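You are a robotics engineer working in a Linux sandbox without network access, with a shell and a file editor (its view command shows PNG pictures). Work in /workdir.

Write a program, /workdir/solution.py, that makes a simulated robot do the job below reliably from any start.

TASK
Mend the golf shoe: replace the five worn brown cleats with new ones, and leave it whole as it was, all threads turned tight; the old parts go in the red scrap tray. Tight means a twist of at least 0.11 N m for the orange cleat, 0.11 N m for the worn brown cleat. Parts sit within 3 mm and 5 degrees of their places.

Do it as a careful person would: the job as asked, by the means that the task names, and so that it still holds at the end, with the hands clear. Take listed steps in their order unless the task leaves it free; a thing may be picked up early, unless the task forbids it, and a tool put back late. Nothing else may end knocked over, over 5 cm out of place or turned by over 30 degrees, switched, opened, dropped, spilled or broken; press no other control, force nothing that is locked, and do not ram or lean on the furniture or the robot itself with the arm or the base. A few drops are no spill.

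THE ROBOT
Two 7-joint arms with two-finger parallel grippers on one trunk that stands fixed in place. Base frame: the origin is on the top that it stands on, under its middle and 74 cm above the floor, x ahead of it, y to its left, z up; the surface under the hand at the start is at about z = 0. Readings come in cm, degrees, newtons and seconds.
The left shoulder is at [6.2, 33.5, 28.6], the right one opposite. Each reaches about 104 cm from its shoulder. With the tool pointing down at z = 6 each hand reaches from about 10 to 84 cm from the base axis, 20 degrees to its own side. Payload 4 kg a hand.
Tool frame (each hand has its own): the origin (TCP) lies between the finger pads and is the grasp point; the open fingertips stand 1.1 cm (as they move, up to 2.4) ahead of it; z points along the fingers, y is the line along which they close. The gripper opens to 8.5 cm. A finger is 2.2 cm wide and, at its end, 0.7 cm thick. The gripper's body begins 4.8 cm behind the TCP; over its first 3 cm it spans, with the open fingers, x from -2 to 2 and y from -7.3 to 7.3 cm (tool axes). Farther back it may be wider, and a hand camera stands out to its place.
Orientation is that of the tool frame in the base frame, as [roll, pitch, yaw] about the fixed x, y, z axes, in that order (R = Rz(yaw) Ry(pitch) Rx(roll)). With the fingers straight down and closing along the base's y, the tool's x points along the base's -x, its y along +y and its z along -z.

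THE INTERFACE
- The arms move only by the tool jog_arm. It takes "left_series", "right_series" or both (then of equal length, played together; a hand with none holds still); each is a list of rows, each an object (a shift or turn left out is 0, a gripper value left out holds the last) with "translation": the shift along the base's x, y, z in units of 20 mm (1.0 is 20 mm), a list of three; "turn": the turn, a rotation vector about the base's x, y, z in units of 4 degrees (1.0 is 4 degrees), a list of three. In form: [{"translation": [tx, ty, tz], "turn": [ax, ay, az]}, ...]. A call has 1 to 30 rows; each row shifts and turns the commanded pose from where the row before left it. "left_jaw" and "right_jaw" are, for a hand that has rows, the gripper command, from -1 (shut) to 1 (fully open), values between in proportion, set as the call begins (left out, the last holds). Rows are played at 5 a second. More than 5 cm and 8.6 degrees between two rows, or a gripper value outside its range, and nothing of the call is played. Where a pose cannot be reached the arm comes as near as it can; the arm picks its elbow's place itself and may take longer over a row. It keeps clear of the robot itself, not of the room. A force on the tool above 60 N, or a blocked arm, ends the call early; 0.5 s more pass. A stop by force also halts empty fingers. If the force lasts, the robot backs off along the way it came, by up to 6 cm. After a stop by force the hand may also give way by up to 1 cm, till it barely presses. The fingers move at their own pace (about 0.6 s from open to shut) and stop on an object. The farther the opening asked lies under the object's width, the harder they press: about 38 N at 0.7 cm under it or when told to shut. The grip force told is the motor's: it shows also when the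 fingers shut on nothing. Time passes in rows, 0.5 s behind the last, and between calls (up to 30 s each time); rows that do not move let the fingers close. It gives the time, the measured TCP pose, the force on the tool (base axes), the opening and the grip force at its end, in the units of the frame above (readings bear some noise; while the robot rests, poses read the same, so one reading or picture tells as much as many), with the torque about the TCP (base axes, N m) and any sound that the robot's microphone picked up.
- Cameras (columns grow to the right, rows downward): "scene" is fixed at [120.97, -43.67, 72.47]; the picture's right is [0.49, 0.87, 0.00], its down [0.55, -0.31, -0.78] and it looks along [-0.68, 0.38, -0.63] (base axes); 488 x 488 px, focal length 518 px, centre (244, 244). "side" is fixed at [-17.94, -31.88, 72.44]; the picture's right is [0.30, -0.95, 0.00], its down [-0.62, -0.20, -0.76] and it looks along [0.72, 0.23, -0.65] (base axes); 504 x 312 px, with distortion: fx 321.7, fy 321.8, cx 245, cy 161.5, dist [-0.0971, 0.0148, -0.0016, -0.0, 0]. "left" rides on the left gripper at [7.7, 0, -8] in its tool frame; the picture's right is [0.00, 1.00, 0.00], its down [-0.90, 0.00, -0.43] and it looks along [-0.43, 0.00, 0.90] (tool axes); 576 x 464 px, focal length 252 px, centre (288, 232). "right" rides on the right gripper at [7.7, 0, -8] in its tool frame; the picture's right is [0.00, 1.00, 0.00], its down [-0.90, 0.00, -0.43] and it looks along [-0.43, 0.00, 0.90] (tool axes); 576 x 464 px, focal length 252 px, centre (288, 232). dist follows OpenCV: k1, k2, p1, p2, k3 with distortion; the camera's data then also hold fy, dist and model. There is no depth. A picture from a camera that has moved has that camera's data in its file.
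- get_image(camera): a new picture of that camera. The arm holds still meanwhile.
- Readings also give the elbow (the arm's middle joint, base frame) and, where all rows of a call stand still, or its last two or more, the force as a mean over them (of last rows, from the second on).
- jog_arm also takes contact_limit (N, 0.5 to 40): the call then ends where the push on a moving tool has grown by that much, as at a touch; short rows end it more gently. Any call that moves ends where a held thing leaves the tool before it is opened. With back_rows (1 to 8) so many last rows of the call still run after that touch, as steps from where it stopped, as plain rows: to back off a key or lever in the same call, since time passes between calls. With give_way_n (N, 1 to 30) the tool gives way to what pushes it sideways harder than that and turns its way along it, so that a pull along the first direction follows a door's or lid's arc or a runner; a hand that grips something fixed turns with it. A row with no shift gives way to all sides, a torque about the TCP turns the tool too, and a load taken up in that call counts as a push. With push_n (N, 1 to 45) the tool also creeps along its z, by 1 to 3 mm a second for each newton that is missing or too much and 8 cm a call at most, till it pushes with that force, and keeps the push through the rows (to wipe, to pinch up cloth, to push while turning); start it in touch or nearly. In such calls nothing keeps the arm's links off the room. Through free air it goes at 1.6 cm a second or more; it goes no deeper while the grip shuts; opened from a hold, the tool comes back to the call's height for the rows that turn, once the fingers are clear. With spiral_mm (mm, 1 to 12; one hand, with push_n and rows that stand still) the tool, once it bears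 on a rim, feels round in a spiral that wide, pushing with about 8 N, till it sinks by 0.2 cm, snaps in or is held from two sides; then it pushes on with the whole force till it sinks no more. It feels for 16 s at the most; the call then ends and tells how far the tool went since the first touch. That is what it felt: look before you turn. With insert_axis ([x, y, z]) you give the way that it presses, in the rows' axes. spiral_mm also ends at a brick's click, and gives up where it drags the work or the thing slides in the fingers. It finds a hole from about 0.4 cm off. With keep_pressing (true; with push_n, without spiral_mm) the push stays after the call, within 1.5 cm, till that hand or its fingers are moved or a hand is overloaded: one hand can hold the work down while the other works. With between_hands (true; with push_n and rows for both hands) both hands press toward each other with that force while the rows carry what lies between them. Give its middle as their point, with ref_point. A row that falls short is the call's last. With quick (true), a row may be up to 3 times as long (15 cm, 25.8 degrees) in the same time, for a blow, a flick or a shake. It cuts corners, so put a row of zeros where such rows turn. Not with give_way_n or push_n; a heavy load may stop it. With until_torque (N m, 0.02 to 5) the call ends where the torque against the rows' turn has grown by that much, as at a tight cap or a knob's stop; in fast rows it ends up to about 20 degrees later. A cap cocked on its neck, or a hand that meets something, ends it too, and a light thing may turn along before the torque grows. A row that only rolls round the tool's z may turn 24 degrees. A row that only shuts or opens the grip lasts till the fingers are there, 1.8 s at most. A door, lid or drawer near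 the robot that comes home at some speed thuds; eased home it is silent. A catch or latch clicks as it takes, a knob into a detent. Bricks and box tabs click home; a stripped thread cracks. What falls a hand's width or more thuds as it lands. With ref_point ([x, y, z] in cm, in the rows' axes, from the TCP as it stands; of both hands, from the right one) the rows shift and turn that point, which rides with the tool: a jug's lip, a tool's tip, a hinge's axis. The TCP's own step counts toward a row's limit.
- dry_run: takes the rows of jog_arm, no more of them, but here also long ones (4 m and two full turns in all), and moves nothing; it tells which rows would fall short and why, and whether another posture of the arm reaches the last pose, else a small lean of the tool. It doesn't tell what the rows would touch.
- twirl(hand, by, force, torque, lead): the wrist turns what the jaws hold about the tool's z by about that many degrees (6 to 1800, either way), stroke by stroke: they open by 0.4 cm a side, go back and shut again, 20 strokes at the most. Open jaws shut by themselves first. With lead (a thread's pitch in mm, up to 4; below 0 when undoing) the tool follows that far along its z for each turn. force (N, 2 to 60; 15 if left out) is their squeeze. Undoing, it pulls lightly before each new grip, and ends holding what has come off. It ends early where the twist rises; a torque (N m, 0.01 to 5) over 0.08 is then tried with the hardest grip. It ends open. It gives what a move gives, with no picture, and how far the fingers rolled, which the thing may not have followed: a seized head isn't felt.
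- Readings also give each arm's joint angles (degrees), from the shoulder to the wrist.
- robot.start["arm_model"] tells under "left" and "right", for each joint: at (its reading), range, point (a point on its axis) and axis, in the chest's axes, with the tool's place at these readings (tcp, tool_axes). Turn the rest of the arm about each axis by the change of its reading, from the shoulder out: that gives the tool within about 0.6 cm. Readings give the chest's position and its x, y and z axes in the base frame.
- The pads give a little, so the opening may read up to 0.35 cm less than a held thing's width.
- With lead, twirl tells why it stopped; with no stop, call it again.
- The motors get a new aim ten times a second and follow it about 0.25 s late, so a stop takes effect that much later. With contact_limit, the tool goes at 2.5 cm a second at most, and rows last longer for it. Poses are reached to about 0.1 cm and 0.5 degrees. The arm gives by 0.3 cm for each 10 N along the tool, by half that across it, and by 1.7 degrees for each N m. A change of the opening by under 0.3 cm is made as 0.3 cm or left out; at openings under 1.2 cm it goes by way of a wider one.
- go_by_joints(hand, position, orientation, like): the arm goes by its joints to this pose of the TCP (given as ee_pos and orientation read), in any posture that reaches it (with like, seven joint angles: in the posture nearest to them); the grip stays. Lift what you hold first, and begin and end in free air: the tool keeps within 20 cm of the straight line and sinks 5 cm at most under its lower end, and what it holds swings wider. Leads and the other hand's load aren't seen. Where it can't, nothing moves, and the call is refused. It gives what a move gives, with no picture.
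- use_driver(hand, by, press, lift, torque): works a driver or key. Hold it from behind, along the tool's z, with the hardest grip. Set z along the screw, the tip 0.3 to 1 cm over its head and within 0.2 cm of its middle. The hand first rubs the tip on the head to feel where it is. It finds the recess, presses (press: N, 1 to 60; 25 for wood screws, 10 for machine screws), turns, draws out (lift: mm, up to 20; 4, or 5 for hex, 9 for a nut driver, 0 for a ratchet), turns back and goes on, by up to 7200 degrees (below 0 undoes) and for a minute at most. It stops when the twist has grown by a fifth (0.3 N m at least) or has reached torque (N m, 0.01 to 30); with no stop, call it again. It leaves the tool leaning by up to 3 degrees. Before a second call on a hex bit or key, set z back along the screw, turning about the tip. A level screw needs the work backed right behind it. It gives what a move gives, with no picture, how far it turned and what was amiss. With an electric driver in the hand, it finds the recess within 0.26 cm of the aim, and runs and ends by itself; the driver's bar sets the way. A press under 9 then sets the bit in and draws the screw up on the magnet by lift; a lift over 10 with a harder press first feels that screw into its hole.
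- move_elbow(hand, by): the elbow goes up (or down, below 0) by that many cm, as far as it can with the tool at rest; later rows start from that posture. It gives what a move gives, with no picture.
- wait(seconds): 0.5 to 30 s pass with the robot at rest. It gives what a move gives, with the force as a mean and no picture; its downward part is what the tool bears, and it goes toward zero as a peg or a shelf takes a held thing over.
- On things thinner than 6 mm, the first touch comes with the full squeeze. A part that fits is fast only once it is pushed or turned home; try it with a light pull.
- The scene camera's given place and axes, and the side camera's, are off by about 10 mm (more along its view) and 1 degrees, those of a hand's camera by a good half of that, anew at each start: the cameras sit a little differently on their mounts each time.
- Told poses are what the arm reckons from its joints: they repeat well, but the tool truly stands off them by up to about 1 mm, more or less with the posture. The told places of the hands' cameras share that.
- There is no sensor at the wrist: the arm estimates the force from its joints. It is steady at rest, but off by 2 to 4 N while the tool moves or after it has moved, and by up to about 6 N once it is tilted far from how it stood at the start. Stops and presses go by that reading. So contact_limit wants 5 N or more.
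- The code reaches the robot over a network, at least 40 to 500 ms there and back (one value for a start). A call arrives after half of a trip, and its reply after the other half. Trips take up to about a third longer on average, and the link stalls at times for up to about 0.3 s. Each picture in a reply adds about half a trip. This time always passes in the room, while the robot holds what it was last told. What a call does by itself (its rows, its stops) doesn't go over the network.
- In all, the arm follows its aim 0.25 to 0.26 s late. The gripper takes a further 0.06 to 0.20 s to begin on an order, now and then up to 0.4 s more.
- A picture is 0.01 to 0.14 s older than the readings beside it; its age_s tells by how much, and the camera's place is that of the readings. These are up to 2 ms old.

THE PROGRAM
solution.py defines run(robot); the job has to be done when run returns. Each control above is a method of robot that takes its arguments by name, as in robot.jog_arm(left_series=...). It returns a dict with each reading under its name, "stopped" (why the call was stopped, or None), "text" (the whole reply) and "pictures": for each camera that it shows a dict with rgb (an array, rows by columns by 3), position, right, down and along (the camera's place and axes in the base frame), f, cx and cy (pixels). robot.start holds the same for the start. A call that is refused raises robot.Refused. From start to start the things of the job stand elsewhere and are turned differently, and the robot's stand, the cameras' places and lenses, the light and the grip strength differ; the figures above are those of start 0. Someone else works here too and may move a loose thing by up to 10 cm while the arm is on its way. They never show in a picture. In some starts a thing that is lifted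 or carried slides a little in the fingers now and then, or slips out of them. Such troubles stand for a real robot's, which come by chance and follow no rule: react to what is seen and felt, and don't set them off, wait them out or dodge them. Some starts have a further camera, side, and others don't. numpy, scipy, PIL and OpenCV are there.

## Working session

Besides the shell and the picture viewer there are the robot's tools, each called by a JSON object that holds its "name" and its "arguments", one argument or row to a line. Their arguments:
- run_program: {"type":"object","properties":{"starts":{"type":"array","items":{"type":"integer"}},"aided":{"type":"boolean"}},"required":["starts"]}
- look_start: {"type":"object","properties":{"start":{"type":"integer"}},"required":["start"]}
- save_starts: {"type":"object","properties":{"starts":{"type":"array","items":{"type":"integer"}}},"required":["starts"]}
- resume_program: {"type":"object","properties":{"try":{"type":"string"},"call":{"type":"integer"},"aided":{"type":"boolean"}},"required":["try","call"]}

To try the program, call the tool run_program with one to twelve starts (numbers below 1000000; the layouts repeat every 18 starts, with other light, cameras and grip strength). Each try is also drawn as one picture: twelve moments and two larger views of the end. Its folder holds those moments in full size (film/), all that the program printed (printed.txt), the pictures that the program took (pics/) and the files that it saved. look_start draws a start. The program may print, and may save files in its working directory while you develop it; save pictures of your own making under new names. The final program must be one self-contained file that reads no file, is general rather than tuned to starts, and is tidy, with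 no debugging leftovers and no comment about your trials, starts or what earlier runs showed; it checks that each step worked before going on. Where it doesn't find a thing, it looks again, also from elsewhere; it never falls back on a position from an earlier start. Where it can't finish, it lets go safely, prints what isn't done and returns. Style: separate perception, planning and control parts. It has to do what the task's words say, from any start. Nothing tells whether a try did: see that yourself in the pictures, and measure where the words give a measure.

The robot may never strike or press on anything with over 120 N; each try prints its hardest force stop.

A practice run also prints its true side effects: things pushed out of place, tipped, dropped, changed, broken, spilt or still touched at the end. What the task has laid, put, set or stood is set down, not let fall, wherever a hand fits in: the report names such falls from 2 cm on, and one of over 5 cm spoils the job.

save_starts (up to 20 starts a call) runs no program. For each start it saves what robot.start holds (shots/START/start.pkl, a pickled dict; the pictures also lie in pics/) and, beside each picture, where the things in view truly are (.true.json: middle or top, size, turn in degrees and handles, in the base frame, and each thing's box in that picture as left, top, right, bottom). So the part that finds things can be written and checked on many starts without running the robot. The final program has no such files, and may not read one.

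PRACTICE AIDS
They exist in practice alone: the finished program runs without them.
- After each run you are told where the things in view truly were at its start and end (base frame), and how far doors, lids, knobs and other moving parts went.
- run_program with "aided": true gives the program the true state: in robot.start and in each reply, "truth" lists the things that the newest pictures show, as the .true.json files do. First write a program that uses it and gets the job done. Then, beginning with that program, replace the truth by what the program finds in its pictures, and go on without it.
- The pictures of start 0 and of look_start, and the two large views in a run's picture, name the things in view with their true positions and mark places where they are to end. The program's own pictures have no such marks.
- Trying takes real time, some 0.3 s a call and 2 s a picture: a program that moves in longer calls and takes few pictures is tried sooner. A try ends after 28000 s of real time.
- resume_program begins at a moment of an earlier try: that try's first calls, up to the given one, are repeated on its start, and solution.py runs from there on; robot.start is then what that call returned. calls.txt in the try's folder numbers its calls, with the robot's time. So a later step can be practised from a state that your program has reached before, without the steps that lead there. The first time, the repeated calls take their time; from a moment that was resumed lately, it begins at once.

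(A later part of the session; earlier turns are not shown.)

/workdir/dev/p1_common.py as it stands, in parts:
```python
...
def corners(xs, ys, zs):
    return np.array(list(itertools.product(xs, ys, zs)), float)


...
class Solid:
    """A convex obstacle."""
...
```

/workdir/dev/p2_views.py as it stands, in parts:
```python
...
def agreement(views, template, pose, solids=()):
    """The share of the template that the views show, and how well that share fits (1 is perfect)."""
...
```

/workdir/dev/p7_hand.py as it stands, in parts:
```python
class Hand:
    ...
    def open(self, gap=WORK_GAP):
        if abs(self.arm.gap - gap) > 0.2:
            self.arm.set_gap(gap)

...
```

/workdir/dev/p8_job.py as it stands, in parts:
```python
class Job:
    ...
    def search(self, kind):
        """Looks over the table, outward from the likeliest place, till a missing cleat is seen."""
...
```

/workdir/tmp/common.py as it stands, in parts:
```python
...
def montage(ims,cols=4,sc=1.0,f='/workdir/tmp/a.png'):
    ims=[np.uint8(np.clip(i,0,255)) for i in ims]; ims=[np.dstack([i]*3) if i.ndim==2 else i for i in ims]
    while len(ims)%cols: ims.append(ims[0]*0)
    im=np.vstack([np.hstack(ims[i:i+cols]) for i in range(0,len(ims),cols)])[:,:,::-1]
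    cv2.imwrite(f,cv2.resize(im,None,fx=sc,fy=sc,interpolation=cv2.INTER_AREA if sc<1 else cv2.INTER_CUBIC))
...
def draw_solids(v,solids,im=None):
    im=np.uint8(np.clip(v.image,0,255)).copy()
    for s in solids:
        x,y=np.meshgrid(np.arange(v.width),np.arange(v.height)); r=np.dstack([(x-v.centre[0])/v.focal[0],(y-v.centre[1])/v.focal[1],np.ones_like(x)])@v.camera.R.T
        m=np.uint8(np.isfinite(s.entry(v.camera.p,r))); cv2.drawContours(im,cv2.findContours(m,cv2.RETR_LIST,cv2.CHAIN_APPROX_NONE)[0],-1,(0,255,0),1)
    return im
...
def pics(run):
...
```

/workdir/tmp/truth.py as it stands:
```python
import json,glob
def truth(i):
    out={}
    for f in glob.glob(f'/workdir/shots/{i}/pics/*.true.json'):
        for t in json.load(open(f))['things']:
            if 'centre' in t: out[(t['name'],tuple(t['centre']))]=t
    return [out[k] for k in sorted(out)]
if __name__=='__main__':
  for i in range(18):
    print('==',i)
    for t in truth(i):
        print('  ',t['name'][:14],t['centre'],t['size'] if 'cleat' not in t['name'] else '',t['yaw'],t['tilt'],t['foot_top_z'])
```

{"name": "run_program", "arguments": {
  "starts": [5,6,7,13,15,8,10,11,12,4],
  "aided": true
}}

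```text
start 5: the program ran to its end; ended at 1028 s after 562 calls; force stops 0; side effects: none; picture: runs/015_start5/film.png
truly, at the start (base frame, cm): orange cleat middle [86.6, -15.8, 0.7], turned 13.0 degrees; orange cleat middle [79.5, 9.2, 0.7], turned -174.0 degrees; orange cleat middle [52.0, -6.6, 12.7], turned 0.0 degrees; orange cleat middle [65.4, 7.5, 0.7], turned 176.0 degrees; orange cleat middle [55.7, 4.1, 0.7], turned 178.0 degrees; orange cleat middle [66.5, -10.0, 0.7], turned -91.0 degrees; orange cleat middle [62.4, -3.5, 12.7], turned 0.0 degrees; worn brown cleat middle [38.8, -5.7, 12.7], turned 0.0 degrees; worn brown cleat middle [38.8, -1.3, 12.7], turned 0.0 degrees; worn brown cleat middle [52.0, -0.4, 12.7], turned 0.0 degrees; worn brown cleat middle [57.5, -6.7, 12.7], turned 0.0 degrees; worn brown cleat middle [57.5, -0.3, 12.7], turned 0.0 degrees; red scrap tray top [20.0, -3.5, 0.4], turned 0.0 degrees; leaflet middle [47.4, 25.5, 13.3], turned -11.0 degrees
truly, at the end (base frame, cm): orange cleat middle [57.5, -0.3, 12.7], turned -150.0 degrees; orange cleat middle [57.5, -6.7, 12.7], turned -5.0 degrees; orange cleat middle [52.0, -6.6, 12.7], turned 0.0 degrees; orange cleat middle [38.8, -1.3, 12.7], turned 107.0 degrees; orange cleat middle [38.8, -5.7, 12.7], turned -78.0 degrees; orange cleat middle [52.0, -0.4, 12.7], turned -147.0 degrees; orange cleat middle [62.4, -3.5, 12.7], turned 0.0 degrees; worn brown cleat middle [24.0, -3.7, 1.1], turned 143.0 degrees; worn brown cleat middle [15.8, -1.7, 1.1], turned 0.0 degrees; worn brown cleat middle [19.9, -1.5, 1.1], turned 14.0 degrees; worn brown cleat middle [15.6, -6.3, 1.1], turned -165.0 degrees; worn brown cleat middle [19.8, -6.1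, 1.1], turned -165.0 degrees; red scrap tray top [20.0, -3.6, 0.4], turned 0.0 degrees
Done: all cleats are new and tight, the worn ones are in the tray.
calls 562 pics 89 sim 1028s real 957s cpu 89s

start 6: the program ran to its end; ended at 1145 s after 584 calls; force stops 0; side effects: none; picture: runs/015_start6/film.png
truly, at the start (base frame, cm): orange cleat middle [42.6, -13.0, 0.7], turned -96.0 degrees; orange cleat middle [79.7, -16.0, 0.7], turned -100.0 degrees; orange cleat middle [52.0, -6.6, 12.7], turned 0.0 degrees; orange cleat middle [75.4, -14.7, 0.7], turned -115.0 degrees; orange cleat middle [88.7, -1.9, 0.7], turned -78.0 degrees; orange cleat middle [82.3, 8.5, 0.7], turned -113.0 degrees; orange cleat middle [62.4, -3.5, 12.7], turned 0.0 degrees; worn brown cleat middle [38.8, -5.7, 12.7], turned 0.0 degrees; worn brown cleat middle [38.8, -1.3, 12.7], turned 0.0 degrees; worn brown cleat middle [52.0, -0.4, 12.7], turned 0.0 degrees; worn brown cleat middle [57.5, -6.7, 12.7], turned 0.0 degrees; worn brown cleat middle [57.5, -0.3, 12.7], turned 0.0 degrees; red scrap tray top [20.0, -3.5, 0.4], turned 0.0 degrees; leaflet middle [41.0, 19.1, 13.3], turned -1.0 degrees; red scrap tray middle [20.0, -3.5, 1.5], turned 0.0 degrees
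truly, at the end (base frame, cm): orange cleat middle [38.8, -5.7, 12.7], turned -157.0 degrees; orange cleat middle [52.0, -0.4, 12.7], turned 125.0 degrees; orange cleat middle [52.0, -6.6, 12.7], turned 0.0 degrees; orange cleat middle [38.8, -1.3, 12.7], turned -48.0 degrees; orange cleat middle [57.5, -0.3, 12.7], turned 120.0 degrees; orange cleat middle [57.5, -6.7, 12.7], turned 54.0 degrees; orange cleat middle [62.4, -3.5, 12.7], turned 0.0 degrees; worn brown cleat middle [24.1, -1.3, 1.1], turned -173.0 degrees; worn brown cleat middle [18.0, -1.3, 1.1], turned -88.0 degrees; worn brown cleat middle [24.4, -5.9, 1.1], turned 14.0 degrees; worn brown cleat middle [16.1, -6.0, 1.1], turned 16.0 degrees; worn brown cleat middle [20.3, -5.8, 1.1], turned 14.0 degrees; red scrap tray top [20.0, -3.5, 0.4], turned 0.0 degrees
Done: all cleats are new and tight, the worn ones are in the tray.
calls 584 pics 94 sim 1144s real 1010s cpu 89s

start 7: the program ran to its end; ended at 884 s after 547 calls; force stops 0; side effects: none; picture: runs/015_start7/film.png
truly, at the start (base frame, cm): orange cleat middle [89.1, 2.2, 0.7], turned -54.0 degrees; orange cleat middle [58.9, -15.0, 0.7], turned -79.0 degrees; orange cleat middle [52.0, -6.6, 12.7], turned 0.0 degrees; orange cleat middle [72.4, -10.9, 0.7], turned -7.0 degrees; orange cleat middle [82.4, -16.4, 0.7], turned 119.0 degrees; orange cleat middle [91.8, -3.5, 0.7], turned 56.0 degrees; orange cleat middle [62.4, -3.5, 12.7], turned 0.0 degrees; worn brown cleat middle [38.8, -5.7, 12.7], turned 0.0 degrees; worn brown cleat middle [38.8, -1.3, 12.7], turned 0.0 degrees; worn brown cleat middle [52.0, -0.4, 12.7], turned 0.0 degrees; worn brown cleat middle [57.5, -6.7, 12.7], turned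 0.0 degrees; worn brown cleat middle [57.5, -0.3, 12.7], turned 0.0 degrees; red scrap tray top [20.0, -3.5, 0.4], turned 0.0 degrees; leaflet middle [59.6, 17.6, 13.3], turned 4.0 degrees; red scrap tray middle [20.0, -3.5, 1.5], turned 0.0 degrees
truly, at the end (base frame, cm): orange cleat middle [89.1, 2.2, 0.7], turned -54.0 degrees; orange cleat middle [58.9, -15.0, 0.7], turned -79.0 degrees; orange cleat middle [52.0, -6.6, 12.7], turned 0.0 degrees; orange cleat middle [72.4, -10.9, 0.7], turned -7.0 degrees; orange cleat middle [82.4, -16.4, 0.7], turned 119.0 degrees; orange cleat middle [91.8, -3.5, 0.7], turned 56.0 degrees; orange cleat middle [62.4, -3.5, 12.7], turned 0.0 degrees; worn brown cleat middle [24.6, 9.0, 0.7], turned -139.0 degrees; worn brown cleat middle [38.8, -1.3, 12.7], turned 0.0 degrees; worn brown cleat middle [52.0, -0.4, 12.7], turned 0.0 degrees; worn brown cleat middle [57.5, -6.7, 12.7], turned 0.0 degrees; worn brown cleat middle [57.5, -0.3, 12.7], turned 0.0 degrees; red scrap tray top [20.0, -3.5, 0.4], turned 0.0 degrees
Setback: the tray is not where it was
Setback: the tray is not where it was
Setback: the tray is not where it was
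Setback: the tray is not where it was
Setback: the tray is not where it was
Setback: the tray is not where it was
Setback: the tray is not where it was
Setback: the tray is not where it was
Setback: the tray is not where it was
Setback: the tray is not where it was
Setback: the tray is not where it was
Setback: the tray is not where it was
Setback: the tray is not where it was
Setback: the tray is not where it was
Setback: the tray is not where it was
Setback: the tray is not where it was
Setback: the tray is not where it was
Setback: the tray is not where it was
Setback: the tray is not where it was
Setback: the tray is not where it was
Setback: the tray is not where it was
Setback: the tray is not where it was
Setback: the tray is not where it was
Setback: the tray is not where it was
Setback: the tray is not where it was
Setback: the tray is not where it was
Setback: the tray is not where it was
Setback: the tray is not where it was
Setback: the tray is not where it was
Setback: the tray is not where it was
Setback: the tray is not where it was
Setback: the tray is not where it was
Setback: the tray is not where it was
Setback: the tray is not where it was
Setback: the tray is not where it was
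Setback: the tray is not where it was
Setback: the tray is not where it was
Setback: the tray is not where it was
Setback: the tray is not where it was
Setback: the tray is not where it was
Setback: the tray is not where it was
Stopping: too many setbacks
Not done - worn cleats to take out: 4; empty sockets: 1; worn cleats not in the tray: 1
calls 547 pics 183 sim 884s real 959s cpu 129s

start 13: the program ran to its end; ended at 1214 s after 622 calls; force stops 0; side effects: none; picture: runs/015_start13/film.png
truly, at the start (base frame, cm): orange cleat middle [51.0, 5.4, 0.7], turned -127.0 degrees; orange cleat middle [62.1, 6.7, 0.7], turned -26.0 degrees; orange cleat middle [57.0, -6.6, 12.7], turned 0.0 degrees; orange cleat middle [81.0, -13.4, 0.7], turned 98.0 degrees; orange cleat middle [90.3, 7.0, 0.7], turned -168.0 degrees; orange cleat middle [74.4, 6.8, 0.7], turned 92.0 degrees; orange cleat middle [67.4, -3.5, 12.7], turned 0.0 degrees; worn brown cleat middle [43.8, -5.7, 12.7], turned 0.0 degrees; worn brown cleat middle [43.8, -1.3, 12.7], turned 0.0 degrees; worn brown cleat middle [57.0, -0.4, 12.7], turned 0.0 degrees; worn brown cleat middle [62.5, -6.7, 12.7], turned 0.0 degrees; worn brown cleat middle [62.5, -0.3, 12.7], turned 0.0 degrees; red scrap tray top [25.0, -3.5, 0.4], turned 0.0 degrees; leaflet middle [42.7, 24.4, 13.3], turned -1.0 degrees; red scrap tray middle [25.0, -3.5, 1.5], turned 0.0 degrees
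truly, at the end (base frame, cm): orange cleat middle [43.8, -5.7, 12.7], turned -55.0 degrees; orange cleat middle [43.8, -1.3, 12.7], turned -139.0 degrees; orange cleat middle [57.0, -6.6, 12.7], turned 0.0 degrees; orange cleat middle [62.5, -6.7, 12.7], turned -66.0 degrees; orange cleat middle [62.5, -0.3, 12.7], turned 29.0 degrees; orange cleat middle [57.0, -0.4, 12.7], turned -54.0 degrees; orange cleat middle [67.4, -3.5, 12.7], turned 0.0 degrees; worn brown cleat middle [29.0, -1.2, 1.1], turned -166.0 degrees; worn brown cleat middle [20.6, -1.2, 1.1], turned -174.0 degrees; worn brown cleat middle [24.8, -1.2, 1.1], turned -166.0 degrees; worn brown cleat middle [27.1, -5.9, 1.1], turned -46.0 degrees; worn brown cleat middle [20.9, -5.8, 1.1], turned 15.0 degrees; red scrap tray top [25.0, -3.5, 0.4], turned 0.0 degrees
Setback: the tray is not where it was
Setback: the tray is not where it was
Setback: the tray is not where it was
Setback: the tray is not where it was
Setback: the tray is not where it was
Setback: the tray is not where it was
Setback: the tray is not where it was
Setback: the tray is not where it was
Done: all cleats are new and tight, the worn ones are in the tray.
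calls 622 pics 111 sim 1214s real 1057s cpu 101s

start 15: the program ran to its end; ended at 702 s after 537 calls; force stops 0; side effects: none; picture: runs/015_start15/film.png
truly, at the start (base frame, cm): orange cleat middle [63.7, -13.7, 0.7], turned 28.0 degrees; orange cleat middle [86.9, 8.1, 0.7], turned 57.0 degrees; orange cleat middle [57.0, -6.6, 12.7], turned 0.0 degrees; orange cleat middle [60.3, 4.9, 0.7], turned -76.0 degrees; orange cleat middle [73.4, -12.0, 0.7], turned 102.0 degrees; orange cleat middle [66.5, 7.4, 0.7], turned -76.0 degrees; orange cleat middle [67.4, -3.5, 12.7], turned 0.0 degrees; worn brown cleat middle [43.8, -5.7, 12.7], turned 0.0 degrees; worn brown cleat middle [43.8, -1.3, 12.7], turned 0.0 degrees; worn brown cleat middle [57.0, -0.4, 12.7], turned 0.0 degrees; worn brown cleat middle [62.5, -6.7, 12.7], turned 0.0 degrees; worn brown cleat middle [62.5, -0.3, 12.7], turned 0.0 degrees; red scrap tray top [25.0, -3.5, 0.4], turned 0.0 degrees; red scrap tray middle [25.0, -3.5, 1.5], turned 0.0 degrees; leaflet middle [55.6, 29.8, 13.3], turned 0.0 degrees
truly, at the end (base frame, cm): orange cleat middle [63.7, -13.7, 0.7], turned 28.0 degrees; orange cleat middle [86.9, 8.1, 0.7], turned 57.0 degrees; orange cleat middle [57.0, -6.6, 12.7], turned 0.0 degrees; orange cleat middle [60.3, 4.9, 0.7], turned -76.0 degrees; orange cleat middle [73.4, -12.0, 0.7], turned 102.0 degrees; orange cleat middle [66.5, 7.4, 0.7], turned -76.0 degrees; orange cleat middle [67.4, -3.5, 12.7], turned 0.0 degrees; worn brown cleat middle [40.8, -17.6, 0.7], turned -161.0 degrees; worn brown cleat middle [43.8, -1.3, 12.7], turned 0.0 degrees; worn brown cleat middle [57.0, -0.4, 12.7], turned 0.0 degrees; worn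 brown cleat middle [62.5, -6.7, 12.7], turned 0.0 degrees; worn brown cleat middle [62.5, -0.3, 12.7], turned 0.0 degrees; red scrap tray top [25.0, -3.5, 0.4], turned 0.0 degrees
Setback: the tray is not where it was
Setback: the tray is not where it was
Setback: the tray is not where it was
Setback: the tray is not where it was
Setback: the tray is not where it was
Setback: the tray is not where it was
Setback: the tray is not where it was
Setback: the tray is not where it was
Setback: the tray is not where it was
Setback: the tray is not where it was
Setback: the tray is not where it was
Setback: the tray is not where it was
Setback: the tray is not where it was
Setback: the tray is not where it was
Setback: the tray is not where it was
Setback: the tray is not where it was
Setback: the tray is not where it was
Setback: the tray is not where it was
Setback: the tray is not where it was
Setback: the tray is not where it was
Setback: the tray is not where it was
Setback: the tray is not where it was
Setback: the tray is not where it was
Setback: the tray is not where it was
Setback: the tray is not where it was
Setback: the tray is not where it was
Setback: the tray is not where it was
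Setback: the tray is not where it was
Setback: the tray is not where it was
Setback: the tray is not where it was
Setback: the tray is not where it was
Setback: the tray is not where it was
Setback: the tray is not where it was
Setback: the tray is not where it was
Setback: the tray is not where it was
Setback: the tray is not where it was
Setback: the tray is not where it was
Setback: the tray is not where it was
Setback: the tray is not where it was
Setback: the tray is not where it was
Setback: the tray is not where it was
Stopping: too many setbacks
Not done - worn cleats to take out: 4; empty sockets: 1; worn cleats not in the tray: 1
calls 537 pics 181 sim 702s real 844s cpu 124s

start 8: the program ran to its end; ended at 1042 s after 567 calls; force stops 0; side effects: none; picture: runs/015_start8/film.png
truly, at the start (base frame, cm): orange cleat middle [88.3, 3.8, 0.7], turned 28.0 degrees; orange cleat middle [73.3, -11.2, 0.7], turned 166.0 degrees; orange cleat middle [52.0, -6.6, 12.7], turned 0.0 degrees; orange cleat middle [62.4, 2.8, 0.7], turned 46.0 degrees; orange cleat middle [62.3, -15.4, 0.7], turned 62.0 degrees; orange cleat middle [51.5, -11.0, 0.7], turned 108.0 degrees; orange cleat middle [62.4, -3.5, 12.7], turned 0.0 degrees; worn brown cleat middle [38.8, -5.7, 12.7], turned 0.0 degrees; worn brown cleat middle [38.8, -1.3, 12.7], turned 0.0 degrees; worn brown cleat middle [52.0, -0.4, 12.7], turned 0.0 degrees; worn brown cleat middle [57.5, -6.7, 12.7], turned 0.0 degrees; worn brown cleat middle [57.5, -0.3, 12.7], turned 0.0 degrees; red scrap tray top [20.0, -3.5, 0.4], turned 0.0 degrees; leaflet middle [41.1, 27.0, 13.3], turned -8.0 degrees; red scrap tray middle [20.0, -3.5, 1.5], turned 0.0 degrees
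truly, at the end (base frame, cm): orange cleat middle [57.5, -0.3, 12.7], turned -145.0 degrees; orange cleat middle [57.5, -6.7, 12.7], turned -93.0 degrees; orange cleat middle [52.0, -6.6, 12.7], turned 0.0 degrees; orange cleat middle [38.8, -1.3, 12.7], turned 49.0 degrees; orange cleat middle [52.0, -0.4, 12.7], turned -57.0 degrees; orange cleat middle [38.8, -5.7, 12.7], turned 25.0 degrees; orange cleat middle [62.4, -3.5, 12.7], turned 0.0 degrees; worn brown cleat middle [24.2, -3.5, 1.1], turned -143.0 degrees; worn brown cleat middle [19.9, -1.0, 1.1], turned -59.0 degrees; worn brown cleat middle [15.7, -1.0, 1.1], turned -167.0 degrees; worn brown cleat middle [15.6, -5.8, 1.1], turned 16.0 degrees; worn brown cleat middle [19.8, -5.8, 1.1], turned 14.0 degrees; red scrap tray top [20.0, -3.5, 0.4], turned 0.0 degrees; leaflet middle [41.1, 27.0, 13.3], turned -8.0 degrees
Done: all cleats are new and tight, the worn ones are in the tray.
calls 567 pics 92 sim 1042s real 938s cpu 103s

start 10: the program ran to its end; ended at 1077 s after 590 calls; force stops 0; side effects: none; picture: runs/015_start10/film.png
truly, at the start (base frame, cm): orange cleat middle [40.1, -42.5, 0.7], turned 134.0 degrees; orange cleat middle [26.5, -41.8, 0.7], turned 97.0 degrees; orange cleat middle [28.4, -27.0, 12.7], turned -90.0 degrees; orange cleat middle [21.0, -48.7, 0.7], turned 22.0 degrees; orange cleat middle [25.7, -18.0, 0.7], turned 108.0 degrees; orange cleat middle [19.7, -58.1, 0.7], turned 41.0 degrees; orange cleat middle [31.5, -37.4, 12.7], turned -90.0 degrees; worn brown cleat middle [29.3, -13.8, 12.7], turned -90.0 degrees; worn brown cleat middle [33.7, -13.8, 12.7], turned -90.0 degrees; worn brown cleat middle [34.6, -27.0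, 12.7], turned -90.0 degrees; worn brown cleat middle [28.3, -32.5, 12.7], turned -90.0 degrees; worn brown cleat middle [34.7, -32.5, 12.7], turned -90.0 degrees; red scrap tray top [31.5, 5.0, 0.4], turned -90.0 degrees; leaflet middle [58.0, -23.9, 13.3], turned -101.0 degrees; white cleat holder middle [31.5, -53.0, 0.9], turned -90.0 degrees; red scrap tray middle [31.5, 5.0, 1.5], turned -90.0 degrees
truly, at the end (base frame, cm): orange cleat middle [34.6, -27.0, 12.7], turned 32.0 degrees; orange cleat middle [33.7, -13.8, 12.7], turned 28.0 degrees; orange cleat middle [28.4, -27.0, 12.7], turned -90.0 degrees; orange cleat middle [28.3, -32.5, 12.7], turned -116.0 degrees; orange cleat middle [29.3, -13.8, 12.7], turned -168.0 degrees; orange cleat middle [34.7, -32.5, 12.7], turned 37.0 degrees; orange cleat middle [31.5, -37.4, 12.7], turned -90.0 degrees; worn brown cleat middle [31.3, 0.8, 1.1], turned 157.0 degrees; worn brown cleat middle [29.2, 9.1, 1.1], turned -166.0 degrees; worn brown cleat middle [33.9, 7.3, 1.1], turned 94.0 degrees; worn brown cleat middle [29.1, 4.9, 1.1], turned -135.0 degrees; worn brown cleat middle [33.7, 2.9, 1.1], turned 165.0 degrees; red scrap tray top [31.5, 5.0, 0.4], turned -90.0 degrees; white cleat holder middle [31.5, -53.0, 0.9], turned -90.0 degrees
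Setback: the cleat has slipped out of the fingers
Done: all cleats are new and tight, the worn ones are in the tray.
calls 590 pics 100 sim 1077s real 956s cpu 109s

start 11: the program ran to its end; ended at 1328 s after 645 calls; force stops 0; side effects: none; picture: runs/015_start11/film.png
truly, at the start (base frame, cm): orange cleat middle [94.0, 4.2, 0.7], turned 43.0 degrees; orange cleat middle [54.6, 5.2, 0.7], turned -172.0 degrees; orange cleat middle [57.0, -6.6, 12.7], turned 0.0 degrees; orange cleat middle [96.6, -4.2, 0.7], turned 29.0 degrees; orange cleat middle [85.6, 8.4, 0.7], turned -159.0 degrees; orange cleat middle [65.6, 3.2, 0.7], turned 85.0 degrees; orange cleat middle [67.4, -3.5, 12.7], turned 0.0 degrees; worn brown cleat middle [43.8, -5.7, 12.7], turned 0.0 degrees; worn brown cleat middle [43.8, -1.3, 12.7], turned 0.0 degrees; worn brown cleat middle [57.0, -0.4, 12.7], turned 0.0 degrees; worn brown cleat middle [62.5, -6.7, 12.7], turned 0.0 degrees; worn brown cleat middle [62.5, -0.3, 12.7], turned 0.0 degrees; red scrap tray top [25.0, -3.5, 0.4], turned 0.0 degrees; leaflet middle [59.6, 28.8, 13.3], turned 4.0 degrees; red scrap tray middle [25.0, -3.5, 1.5], turned 0.0 degrees
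truly, at the end (base frame, cm): orange cleat middle [62.5, -6.7, 12.7], turned -170.0 degrees; orange cleat middle [43.8, -5.7, 12.7], turned -74.0 degrees; orange cleat middle [57.0, -6.6, 12.7], turned 0.0 degrees; orange cleat middle [62.5, -0.3, 12.7], turned -149.0 degrees; orange cleat middle [57.0, -0.4, 12.7], turned 34.0 degrees; orange cleat middle [43.8, -1.3, 12.7], turned -159.0 degrees; orange cleat middle [67.4, -3.5, 12.7], turned 0.0 degrees; worn brown cleat middle [20.9, -1.2, 1.1], turned -169.0 degrees; worn brown cleat middle [30.2, -0.1, 1.6], turned 134.0 degrees; worn brown cleat middle [27.0, -3.6, 1.1], turned 164.0 degrees; worn brown cleat middle [20.7, -5.7, 1.1], turned 15.0 degrees; worn brown cleat middle [25.2, -0.9, 1.1], turned -44.0 degrees; red scrap tray top [25.0, -3.5, 0.4], turned 0.0 degrees
Setback: the cleat has slipped out of the fingers
Setback: the cleat could not be made out where it was seen
Setback: the cleat could not be made out where it was seen
Setback: the cleat could not be made out where it was seen
Setback: the cleat could not be made out where it was seen
Setback: the cleat could not be made out where it was seen
Setback: the cleat could not be made out where it was seen
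Setback: the cleat could not be made out where it was seen
Setback: the cleat could not be made out where it was seen
Setback: the cleat could not be made out where it was seen
Setback: the cleat could not be made out where it was seen
Setback: the cleat could not be made out where it was seen
Done: all cleats are new and tight, the worn ones are in the tray.
calls 645 pics 115 sim 1328s real 1168s cpu 155s

start 12: the program ran to its end; ended at 1905 s after 1205 calls; force stops 0; side effects: none; picture: runs/015_start12/film.png
truly, at the start (base frame, cm): orange cleat middle [67.3, -12.2, 0.7], turned -175.0 degrees; orange cleat middle [76.9, 8.1, 0.7], turned 84.0 degrees; orange cleat middle [57.0, -6.6, 12.7], turned 0.0 degrees; orange cleat middle [63.8, 6.7, 0.7], turned -75.0 degrees; orange cleat middle [96.2, -1.7, 0.7], turned 93.0 degrees; orange cleat middle [74.4, -13.6, 0.7], turned 44.0 degrees; orange cleat middle [67.4, -3.5, 12.7], turned 0.0 degrees; worn brown cleat middle [43.8, -5.7, 12.7], turned 0.0 degrees; worn brown cleat middle [43.8, -1.3, 12.7], turned 0.0 degrees; worn brown cleat middle [57.0, -0.4, 12.7], turned 0.0 degrees; worn brown cleat middle [62.5, -6.7, 12.7], turned 0.0 degrees; worn brown cleat middle [62.5, -0.3, 12.7], turned 0.0 degrees; red scrap tray top [25.0, -3.5, 0.4], turned 0.0 degrees; leaflet middle [52.8, 26.1, 13.3], turned 12.0 degrees; red scrap tray middle [25.0, -3.5, 1.5], turned 0.0 degrees
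truly, at the end (base frame, cm): orange cleat middle [43.8, -5.7, 12.7], turned 130.0 degrees; orange cleat middle [62.5, -6.7, 12.7], turned -95.0 degrees; orange cleat middle [57.0, -6.6, 12.7], turned 0.0 degrees; orange cleat middle [43.8, -1.3, 12.7], turned 169.0 degrees; orange cleat middle [101.4, -2.7, 0.7], turned 92.0 degrees; orange cleat middle [57.0, -0.4, 12.7], turned 152.0 degrees; orange cleat middle [67.4, -3.5, 12.7], turned 0.0 degrees; worn brown cleat middle [22.9, -4.7, 1.1], turned -114.0 degrees; worn brown cleat middle [29.2, -5.8, 1.1], turned -165.0 degrees; worn brown cleat middle [20.7, -1.1, 1.1], turned 14.0 degrees; worn brown cleat middle [26.9, -0.8, 1.1], turned -100.0 degrees; worn brown cleat middle [25.3, -3.2, 1.1], turned -167.0 degrees; red scrap tray top [25.0, -3.5, 0.4], turned 0.0 degrees
Setback: the tray is not where it was
Setback: the tray is not where it was
Setback: the tray is not where it was
Setback: the tray is not where it was
Setback: the tray is not where it was
Setback: the tray is not where it was
Setback: the tray is not where it was
Setback: the tray is not where it was
Setback: the cleat has slipped out of the fingers
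Setback: the tray is not where it was
Setback: the tray is not where it was
Setback: the tray is not where it was
Setback: the tray is not where it was
Setback: the tray is not where it was
Setback: the tray is not where it was
Setback: the tray is not where it was
Setback: the tray is not where it was
Setback: the tray is not where it was
Setback: the tray is not where it was
Setback: the tray is not where it was
Setback: the tray is not where it was
Setback: the tray is not where it was
Setback: the tray is not where it was
Setback: the cleat has slipped out of the fingers
Setback: the cleat could not be made out where it was seen
Setback: the cleat has moved
Setback: there is no room to take the cleat
Setback: the cleat could not be made out where it was seen
Setback: the cleat could not be made out where it was seen
Setback: the cleat could not be made out where it was seen
Setback: there is no room to take the cleat
Setback: there is no room to take the cleat
Setback: the cleat could not be made out where it was seen
Setback: the cleat could not be made out where it was seen
Setback: the cleat could not be made out where it was seen
Setback: the cleat could not be made out where it was seen
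Setback: the cleat could not be made out where it was seen
Setback: the cleat could not be made out where it was seen
Setback: the cleat could not be made out where it was seen
Setback: the cleat could not be made out where it was seen
Setback: there is no room to take the cleat
Stopping: too many setbacks
Not done - empty sockets: 1; worn cleats not in the tray: 1
calls 1205 pics 267 sim 1905s real 1739s cpu 298s

start 4: the program ran to its end; ended at 1025 s after 553 calls; force stops 0; side effects: none; picture: runs/015_start4/film.png
truly, at the start (base frame, cm): orange cleat middle [54.8, 5.2, 0.7], turned -171.0 degrees; orange cleat middle [75.8, -11.5, 0.7], turned -3.0 degrees; orange cleat middle [47.0, -6.6, 12.7], turned 0.0 degrees; orange cleat middle [60.7, -17.7, 2.0], turned -124.0 degrees; orange cleat middle [47.4, 5.4, 0.7], turned 143.0 degrees; orange cleat middle [85.7, -2.6, 0.7], turned -153.0 degrees; orange cleat middle [57.4, -3.5, 12.7], turned 0.0 degrees; worn brown cleat middle [33.8, -5.7, 12.7], turned 0.0 degrees; worn brown cleat middle [33.8, -1.3, 12.7], turned 0.0 degrees; worn brown cleat middle [47.0, -0.4, 12.7], turned 0.0 degrees; worn brown cleat middle [52.5, -6.7, 12.7], turned 0.0 degrees; worn brown cleat middle [52.5, -0.3, 12.7], turned 0.0 degrees; red scrap tray top [15.0, -3.5, 0.4], turned 0.0 degrees; leaflet middle [35.0, 22.9, 13.3], turned 7.0 degrees; white cleat holder middle [65.4, -13.7, 0.9], turned 14.0 degrees
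truly, at the end (base frame, cm): orange cleat middle [33.8, -1.3, 12.7], turned -75.0 degrees; orange cleat middle [52.5, -6.7, 12.7], turned -16.0 degrees; orange cleat middle [47.0, -6.6, 12.7], turned 0.0 degrees; orange cleat middle [47.0, -0.4, 12.7], turned -40.0 degrees; orange cleat middle [33.8, -5.7, 12.7], turned -73.0 degrees; orange cleat middle [52.5, -0.3, 12.7], turned 46.0 degrees; orange cleat middle [57.4, -3.5, 12.7], turned 0.0 degrees; worn brown cleat middle [17.1, -1.1, 1.1], turned -129.0 degrees; worn brown cleat middle [19.1, -5.8, 1.1], turned 176.0 degrees; worn brown cleat middle [10.8, -3.4, 1.1], turned 158.0 degrees; worn brown cleat middle [14.9, -5.9, 1.1], turned -165.0 degrees; worn brown cleat middle [12.8, -1.1, 1.1], turned -135.0 degrees; red scrap tray top [15.0, -3.5, 0.4], turned 0.0 degrees; leaflet middle [35.0, 22.9, 13.3], turned 7.0 degrees
Setback: the cleat could not be made out where it was seen
Done: all cleats are new and tight, the worn ones are in the tray.
calls 553 pics 85 sim 1025s real 927s cpu 101s
```

```bash
cd /workdir; grep -m1 -B7 -A8 "tray is not" runs/015_start7/debug.txt | cut -c1-170; cat > tmp/t17.py <<'EOF'
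exec(open('/workdir/tmp/common.py').read())
import re
ims=[]
for run in ('015_start7','015_start15','015_start13'):
    view,L=pics(run); lines=open(f'/workdir/runs/{run}/debug.txt').read().split('\n')
    k=next(i for i,l in enumerate(lines) if 'tray is not' in l)
    n=[int(m[1]) for l in lines[:k] if (m:=re.search(r' pic (\d+) ',l))][-3:-1]
    for i in n:
        v=view(i); held=[Solid(v.tool((0,0,2))+corners(*[(-1.6,1.6)]*3))]
        print(run,i,v.tool.p,L.agreement(v,'tray',held)); ims.append(draw_solids(v,L.place_solids['tray']))
montage(ims,3,0.7)
EOF
export OMP_NUM_THREADS=1; python tmp/t17.py
```

```text
  84   182s   < comes_away 15.28 -> True [0.0]
  85   184s > scrap 
  88   193s   feel [24.37 -1.06  7.41] short 0.14 F [ 0.6 -1.7 -0.9]
  89   193s   pic 17 [24.42 -0.94  7.45] gap 2.44 [('worn', [24.3, -1.0, 5.2], -174.0, 0)]
  90   197s   feel [24.37 -1.06  4.31] short 0.19 F [ 0.3 -0.9  0.3]
  91   197s   pic 18 [24.26 -0.91  4.32] gap 2.44 [('worn', [24.2, -0.9, 2.1], -174.0, 0)]
  95   203s   pic 19 [16.31 -6.64 26.12] gap 2.44 [('worn', [16.8, -6.3, 24.0], -134.0, 17)]
  95   203s ! scrap Trouble('the tray is not where it was')
  95   203s > recover 
  96   203s   pic 20 [16.49 -6.76 26.08] gap 2.44 [('worn', [16.8, -6.3, 23.9], -134.0, 17)]
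  96   203s > scrap 
  99   209s   feel [24.37 -1.06  7.41] short 0.09 F [-0.3 -0.5 -1.6]
 100   209s   pic 21 [24.37 -1.09  7.5 ] gap 2.44 [('worn', [24.3, -1.1, 5.3], -174.0, 0)]
 101   213s   feel [24.37 -1.06  4.31] short 0.20 F [-0.2 -0.4  0.1]
 102   213s   pic 22 [24.28 -0.88  4.32] gap 2.44 [('worn', [24.2, -0.9, 2.1], -174.0, 0)]
 106   219s   pic 23 [16.27 -6.69 26.04] gap 2.41 [('worn', [16.8, -6.3, 23.9], -118.0, 17)]
015_start7 17 [24.5  -1.17  7.4 ] (np.float64(0.29989257812500003), 0.862831290104221)
015_start7 18 [24.38 -1.08  4.33] (np.float64(0.12355931409295351), 0.3584794330513519)
015_start15 15 [28.77 -5.75  7.34] (np.float64(0.35405598958333334), 0.9385004273719257)
015_start15 16 [28.92 -5.79  4.29] (np.float64(0.12589603635682162), 0.3615081654407932)
015_start13 15 [29.3  -1.17  7.35] (np.float64(0.3720838758680556), 0.9435096643983015)
015_start13 16 [29.23 -1.18  4.27] (np.float64(0.13845957880434787), 0.3887456798035166)
```

View /workdir/tmp/a.png

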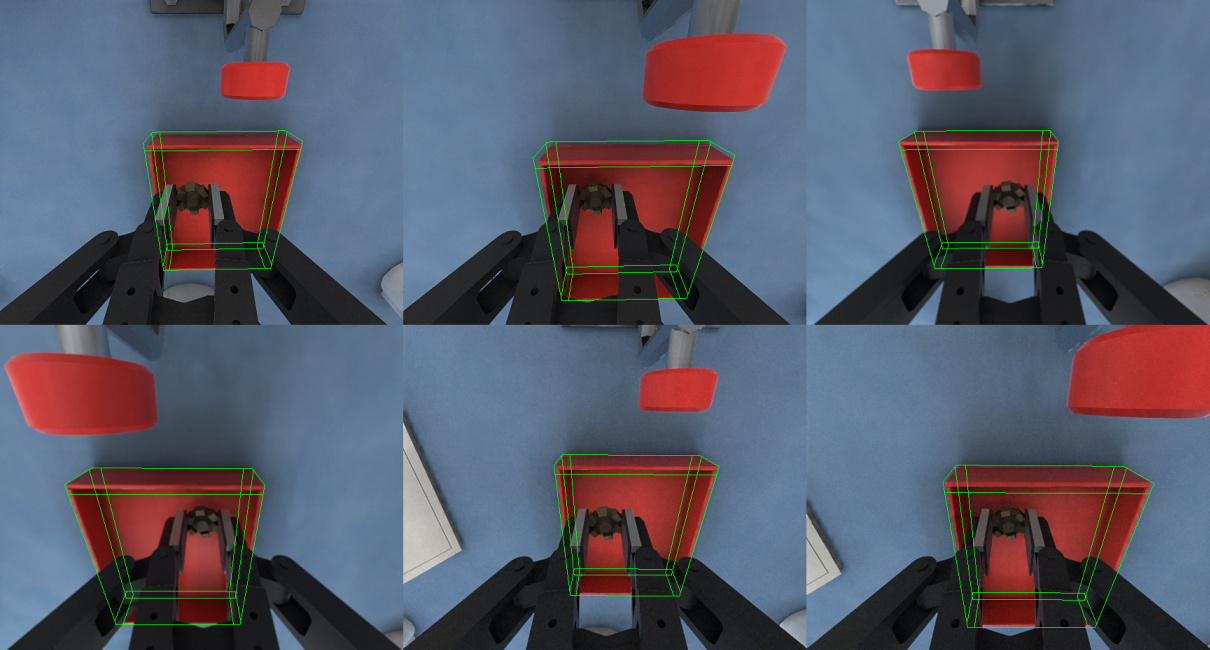

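```bash
cd /workdir && ls && wc -l dev/*.py && cat build.sh && cat tmp/ed.py && cat tmp/common.py
```

```text
__pycache__
build.sh
dev
pics
runs
shots
solution.py
start0
tmp
    43 dev/base.py
    73 dev/dbg.py
    19 dev/e1.py
    37 dev/e2.py
    16 dev/e3.py
     6 dev/e4.py
    14 dev/e5.py
    19 dev/e6.py
    28 dev/e7.py
    23 dev/e8.py
    76 dev/e9.py
   158 dev/p1_common.py
   252 dev/p2_views.py
   219 dev/p3_cleats.py
   226 dev/p4_space.py
   319 dev/p5_layout.py
   115 dev/p6_arm.py
   346 dev/p7_hand.py
   246 dev/p8_job.py
  2235 total
#!/bin/sh
cd /workdir; cat dev/p[0-9]_*.py > solution.py
[ "$1" = dbg ] && cat dev/dbg.py >> solution.py
python -m py_compile solution.py && wc -l solution.py
def sub(f,a,b,n=1):
    f='/workdir/dev/'+f
    import glob
    f=glob.glob(f+'*')[0]
    s=open(f).read(); assert s.count(a)>=1,(f,a); assert n==0 or s.count(a)==1,('many',f,a); open(f,'w').write(s.replace(a,b))
import sys,glob,pickle,json,time,os
sys.path.insert(0,'/workdir/tmp')
from truth import truth
src=''.join(open(f).read() for f in sorted(glob.glob('/workdir/dev/p[0-9]_*.py')))
exec(compile(src,'solution','exec'),globals())
np.set_printoptions(precision=2,suppress=True,linewidth=200)
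def true_shoe(i):
    T=truth(i%18); yaw=[t['yaw'] for t in T if 'worn' in t['name']][0]
    P=np.array([t['centre'] for t in T if t['centre'][2]>12 and 'cleat' in t['name']])
    c=P.mean(0)-turn_z(yaw)@np.r_[SOCKETS.mean(0),0]
    return Pose.flat(c[0],c[1],yaw)
def true_thing(i,name):
    for k in (i%18,i%18+18):
        for t in truth(k):
            if name in t['name']:
                P=Pose.flat(*t['centre'][:2],t['yaw'])
                return P@Pose.flat(0,-9.65,0) if name=='leaflet' else P
def start_views(i):
    s=pickle.load(open(f'/workdir/shots/{i}/start.pkl','rb')); out={}
    for k,p in s['pictures'].items():
        if k in('left','right'):
            out[k]=View(p,Mount(told_pose(p).inverse()@Pose(np.array(s[k+'_ee_pos']),Rotation.from_euler('xyz',s[k+'_orientation'],degrees=True).as_matrix())),s[k+'_finger_gap'])
        else: out[k]=View(p)
    return out
def load_log(run):
    L=pickle.load(open(f'/workdir/runs/{run}/log.pkl','rb')); m={'left':Mount(),'right':Mount()}; out=[]
    for tag,pic,p,R,gap,T,side,q,el in L:
        m[side].tool=told_pose(pic).inverse()@Pose(p,R); v=View(pic,m[side],gap); v.tag=tag; v.truth=T; v.rgb=pic['rgb']; v.side=side; out.append(v)
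    return out
def montage(ims,cols=4,sc=1.0,f='/workdir/tmp/a.png'):
    ims=[np.uint8(np.clip(i,0,255)) for i in ims]; ims=[np.dstack([i]*3) if i.ndim==2 else i for i in ims]
    while len(ims)%cols: ims.append(ims[0]*0)
    im=np.vstack([np.hstack(ims[i:i+cols]) for i in range(0,len(ims),cols)])[:,:,::-1]
    cv2.imwrite(f,cv2.resize(im,None,fx=sc,fy=sc,interpolation=cv2.INTER_AREA if sc<1 else cv2.INTER_CUBIC))
RUNS=['011_start0','011_start17','011_start10','012_start28','012_start4','012_start32','012_start38','012_start47','012_start55']
def crop(v,p,r=2.2,n=120,im=None):
    u=v.project(np.array(p,float)); h=r*v.scale(np.array(p,float))
    M=np.array([[2*h/n,0,u[0]-h],[0,2*h/n,u[1]-h]])
    return cv2.warpAffine(v.image if im is None else im,M,(n,n),flags=cv2.INTER_CUBIC|cv2.WARP_INVERSE_MAP)
def cal_log(run):
    V=load_log(run); e,p,yaw=pickle.load(open('/workdir/tmp/cal.pkl','rb'))[run]
    V[0].mount.error=e; V[0].mount.known=True
    for v in V: v.update()
    return V,Pose.flat(p[0],p[1],yaw,p[2])
def loose_sets(V):
    T={tuple(t['centre']):t for v in V for t in v.truth or [] if 'orange' in t['name'] and 'centre' in t and t['centre'][2]<5}
    for c,t in sorted(T.items()):
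        vs=[v for v in V if v.tag=='loose' and np.linalg.norm(np.cross(np.array(c)-v.told.p,v.tool.R@SIGHT))<0.8]
        if len(vs)>=2: yield np.array(c),t,vs
def show_fit(patches,pose):
    out=[]
    for p in patches:
        d=p.draw(pose); im=np.dstack([p.view.sample(p.view.image[...,k].copy(),p.points) for k in range(3)])
        out+=[im,np.dstack([p.layers[...,0],d[...,0],d[...,0]])*255,np.dstack([p.layers[...,-1],d[...,-1],d[...,-1]])*255*p.weights[...,-1:].clip(0.3,1)]
    return out
SH={'left':np.array([6,33,28.56]),'right':np.array([6,-33,28.56])}
def layout_of(run):
    V,sh=cal_log(run); L=Layout(list(SH.values())); L.set_shoe(sh); high=[v for v in V if v.tag=='high']; L.overviews=[v for v in V if v.tag in("high","cal")]; L.watched={NEW,WORN}; L.ground=0
    for n,ar,w in (('leaflet',sh.p,45),('holder',sh((25,0,0)),18),('tray',sh.p,45)):
        P,s=locate(high,L.MOVABLE[n][0],ar,w,L.shoe_solids); L.set_place(n,P)
    L.sockets=[socket_state([v for v in V if v.tag=='cal'],L.socket(i)) for i in range(7)]
    return V,L
def draw_solids(v,solids,im=None):
    im=np.uint8(np.clip(v.image,0,255)).copy()
    for s in solids:
        x,y=np.meshgrid(np.arange(v.width),np.arange(v.height)); r=np.dstack([(x-v.centre[0])/v.focal[0],(y-v.centre[1])/v.focal[1],np.ones_like(x)])@v.camera.R.T
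        m=np.uint8(np.isfinite(s.entry(v.camera.p,r))); cv2.drawContours(im,cv2.findContours(m,cv2.RETR_LIST,cv2.CHAIN_APPROX_NONE)[0],-1,(0,255,0),1)
    return im
def true_layout(i):
    T=list({ (t['name'],tuple(t['centre'])):t for k in (i%18,i%18+18) for t in truth(k)}.values())
    L=Layout(list(SH.values())); sh=true_shoe(i); L.set_shoe(sh)
    L.set_place('tray',true_thing(i,'tray') or sh@Pose.flat(-30,0,0)); L.set_place('holder',true_thing(i,'holder') or HOLD.get(i%18) or locate([start_views(i%18)['scene']],HOLDER,sh((25,0,0)),18,L.shoe_solids)[0]); L.set_place('leaflet',true_thing(i,'leaflet'))
    L.sockets=[NEW]*7; C=[]
    for t in T:
        if 'orange' in t['name'] and t['centre'][2]<6:
            ax={0:UP,180:-UP}.get(t['tilt'],None)
            if ax is None: ax=turn_z(LEAN_AZ)@turn_about([0,t['tilt'],0])@UP
            c=np.array(t['centre'])+0.2*ax
            if t['tilt']==0: c[2]=0.9+(1.8-0.45 if c[2]>2 else 0)
            if t['tilt']==180: c[2]=0.45
            C.append(Pose(c,look_along(ax))); L.loose.append(Sighting(NEW,c,20))
    side=min(SH,key=lambda s:np.linalg.norm(SH[s]-sh.p))
    return L,C,side
LEAN_AZ=12
HOLD={0:Pose.flat(78.4,-6.8,12),14:Pose.flat(77.8,-11,27),2:Pose.flat(78,-3.5,0),11:Pose.flat(83,-3.5,0)}
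def pics(run):
    P,shoe,places=pickle.load(open(f'/workdir/runs/{run}/pics.pkl','rb'))
    def view(i):
        p,cam,gap,tp,tR,err,T,n=P[i]; p=dict(p); p['rgb']=cv2.imdecode(p['rgb'],1); m=Mount(Pose(tp,tR))
        if not err.any(): err=next((q[5] for q in P[i:] if q[1]==cam and q[5].any()),err)
        m.error=err; m.known=True
        v=View(p,m,gap); v.truth=T; v.side=cam; v.rgb=p['rgb']; return v
    view.n=len(P); view.P=P
    L=Layout(list(SH.values())); L.set_shoe(Pose.flat(shoe[0][0],shoe[0][1],shoe[1],shoe[0][2])); L.ground=0; L.watched={NEW}
    for k,(p,y) in places.items(): L.set_place(k,Pose.flat(p[0],p[1],y))
    return view,L
def nearest_truth(v,p,name='cleat'):
    return min([t for t in v.truth or [] if 'centre' in t and name in t['name'] and 'holder' not in t['name']],key=lambda t:np.linalg.norm(t['centre']-p),default=None)
```

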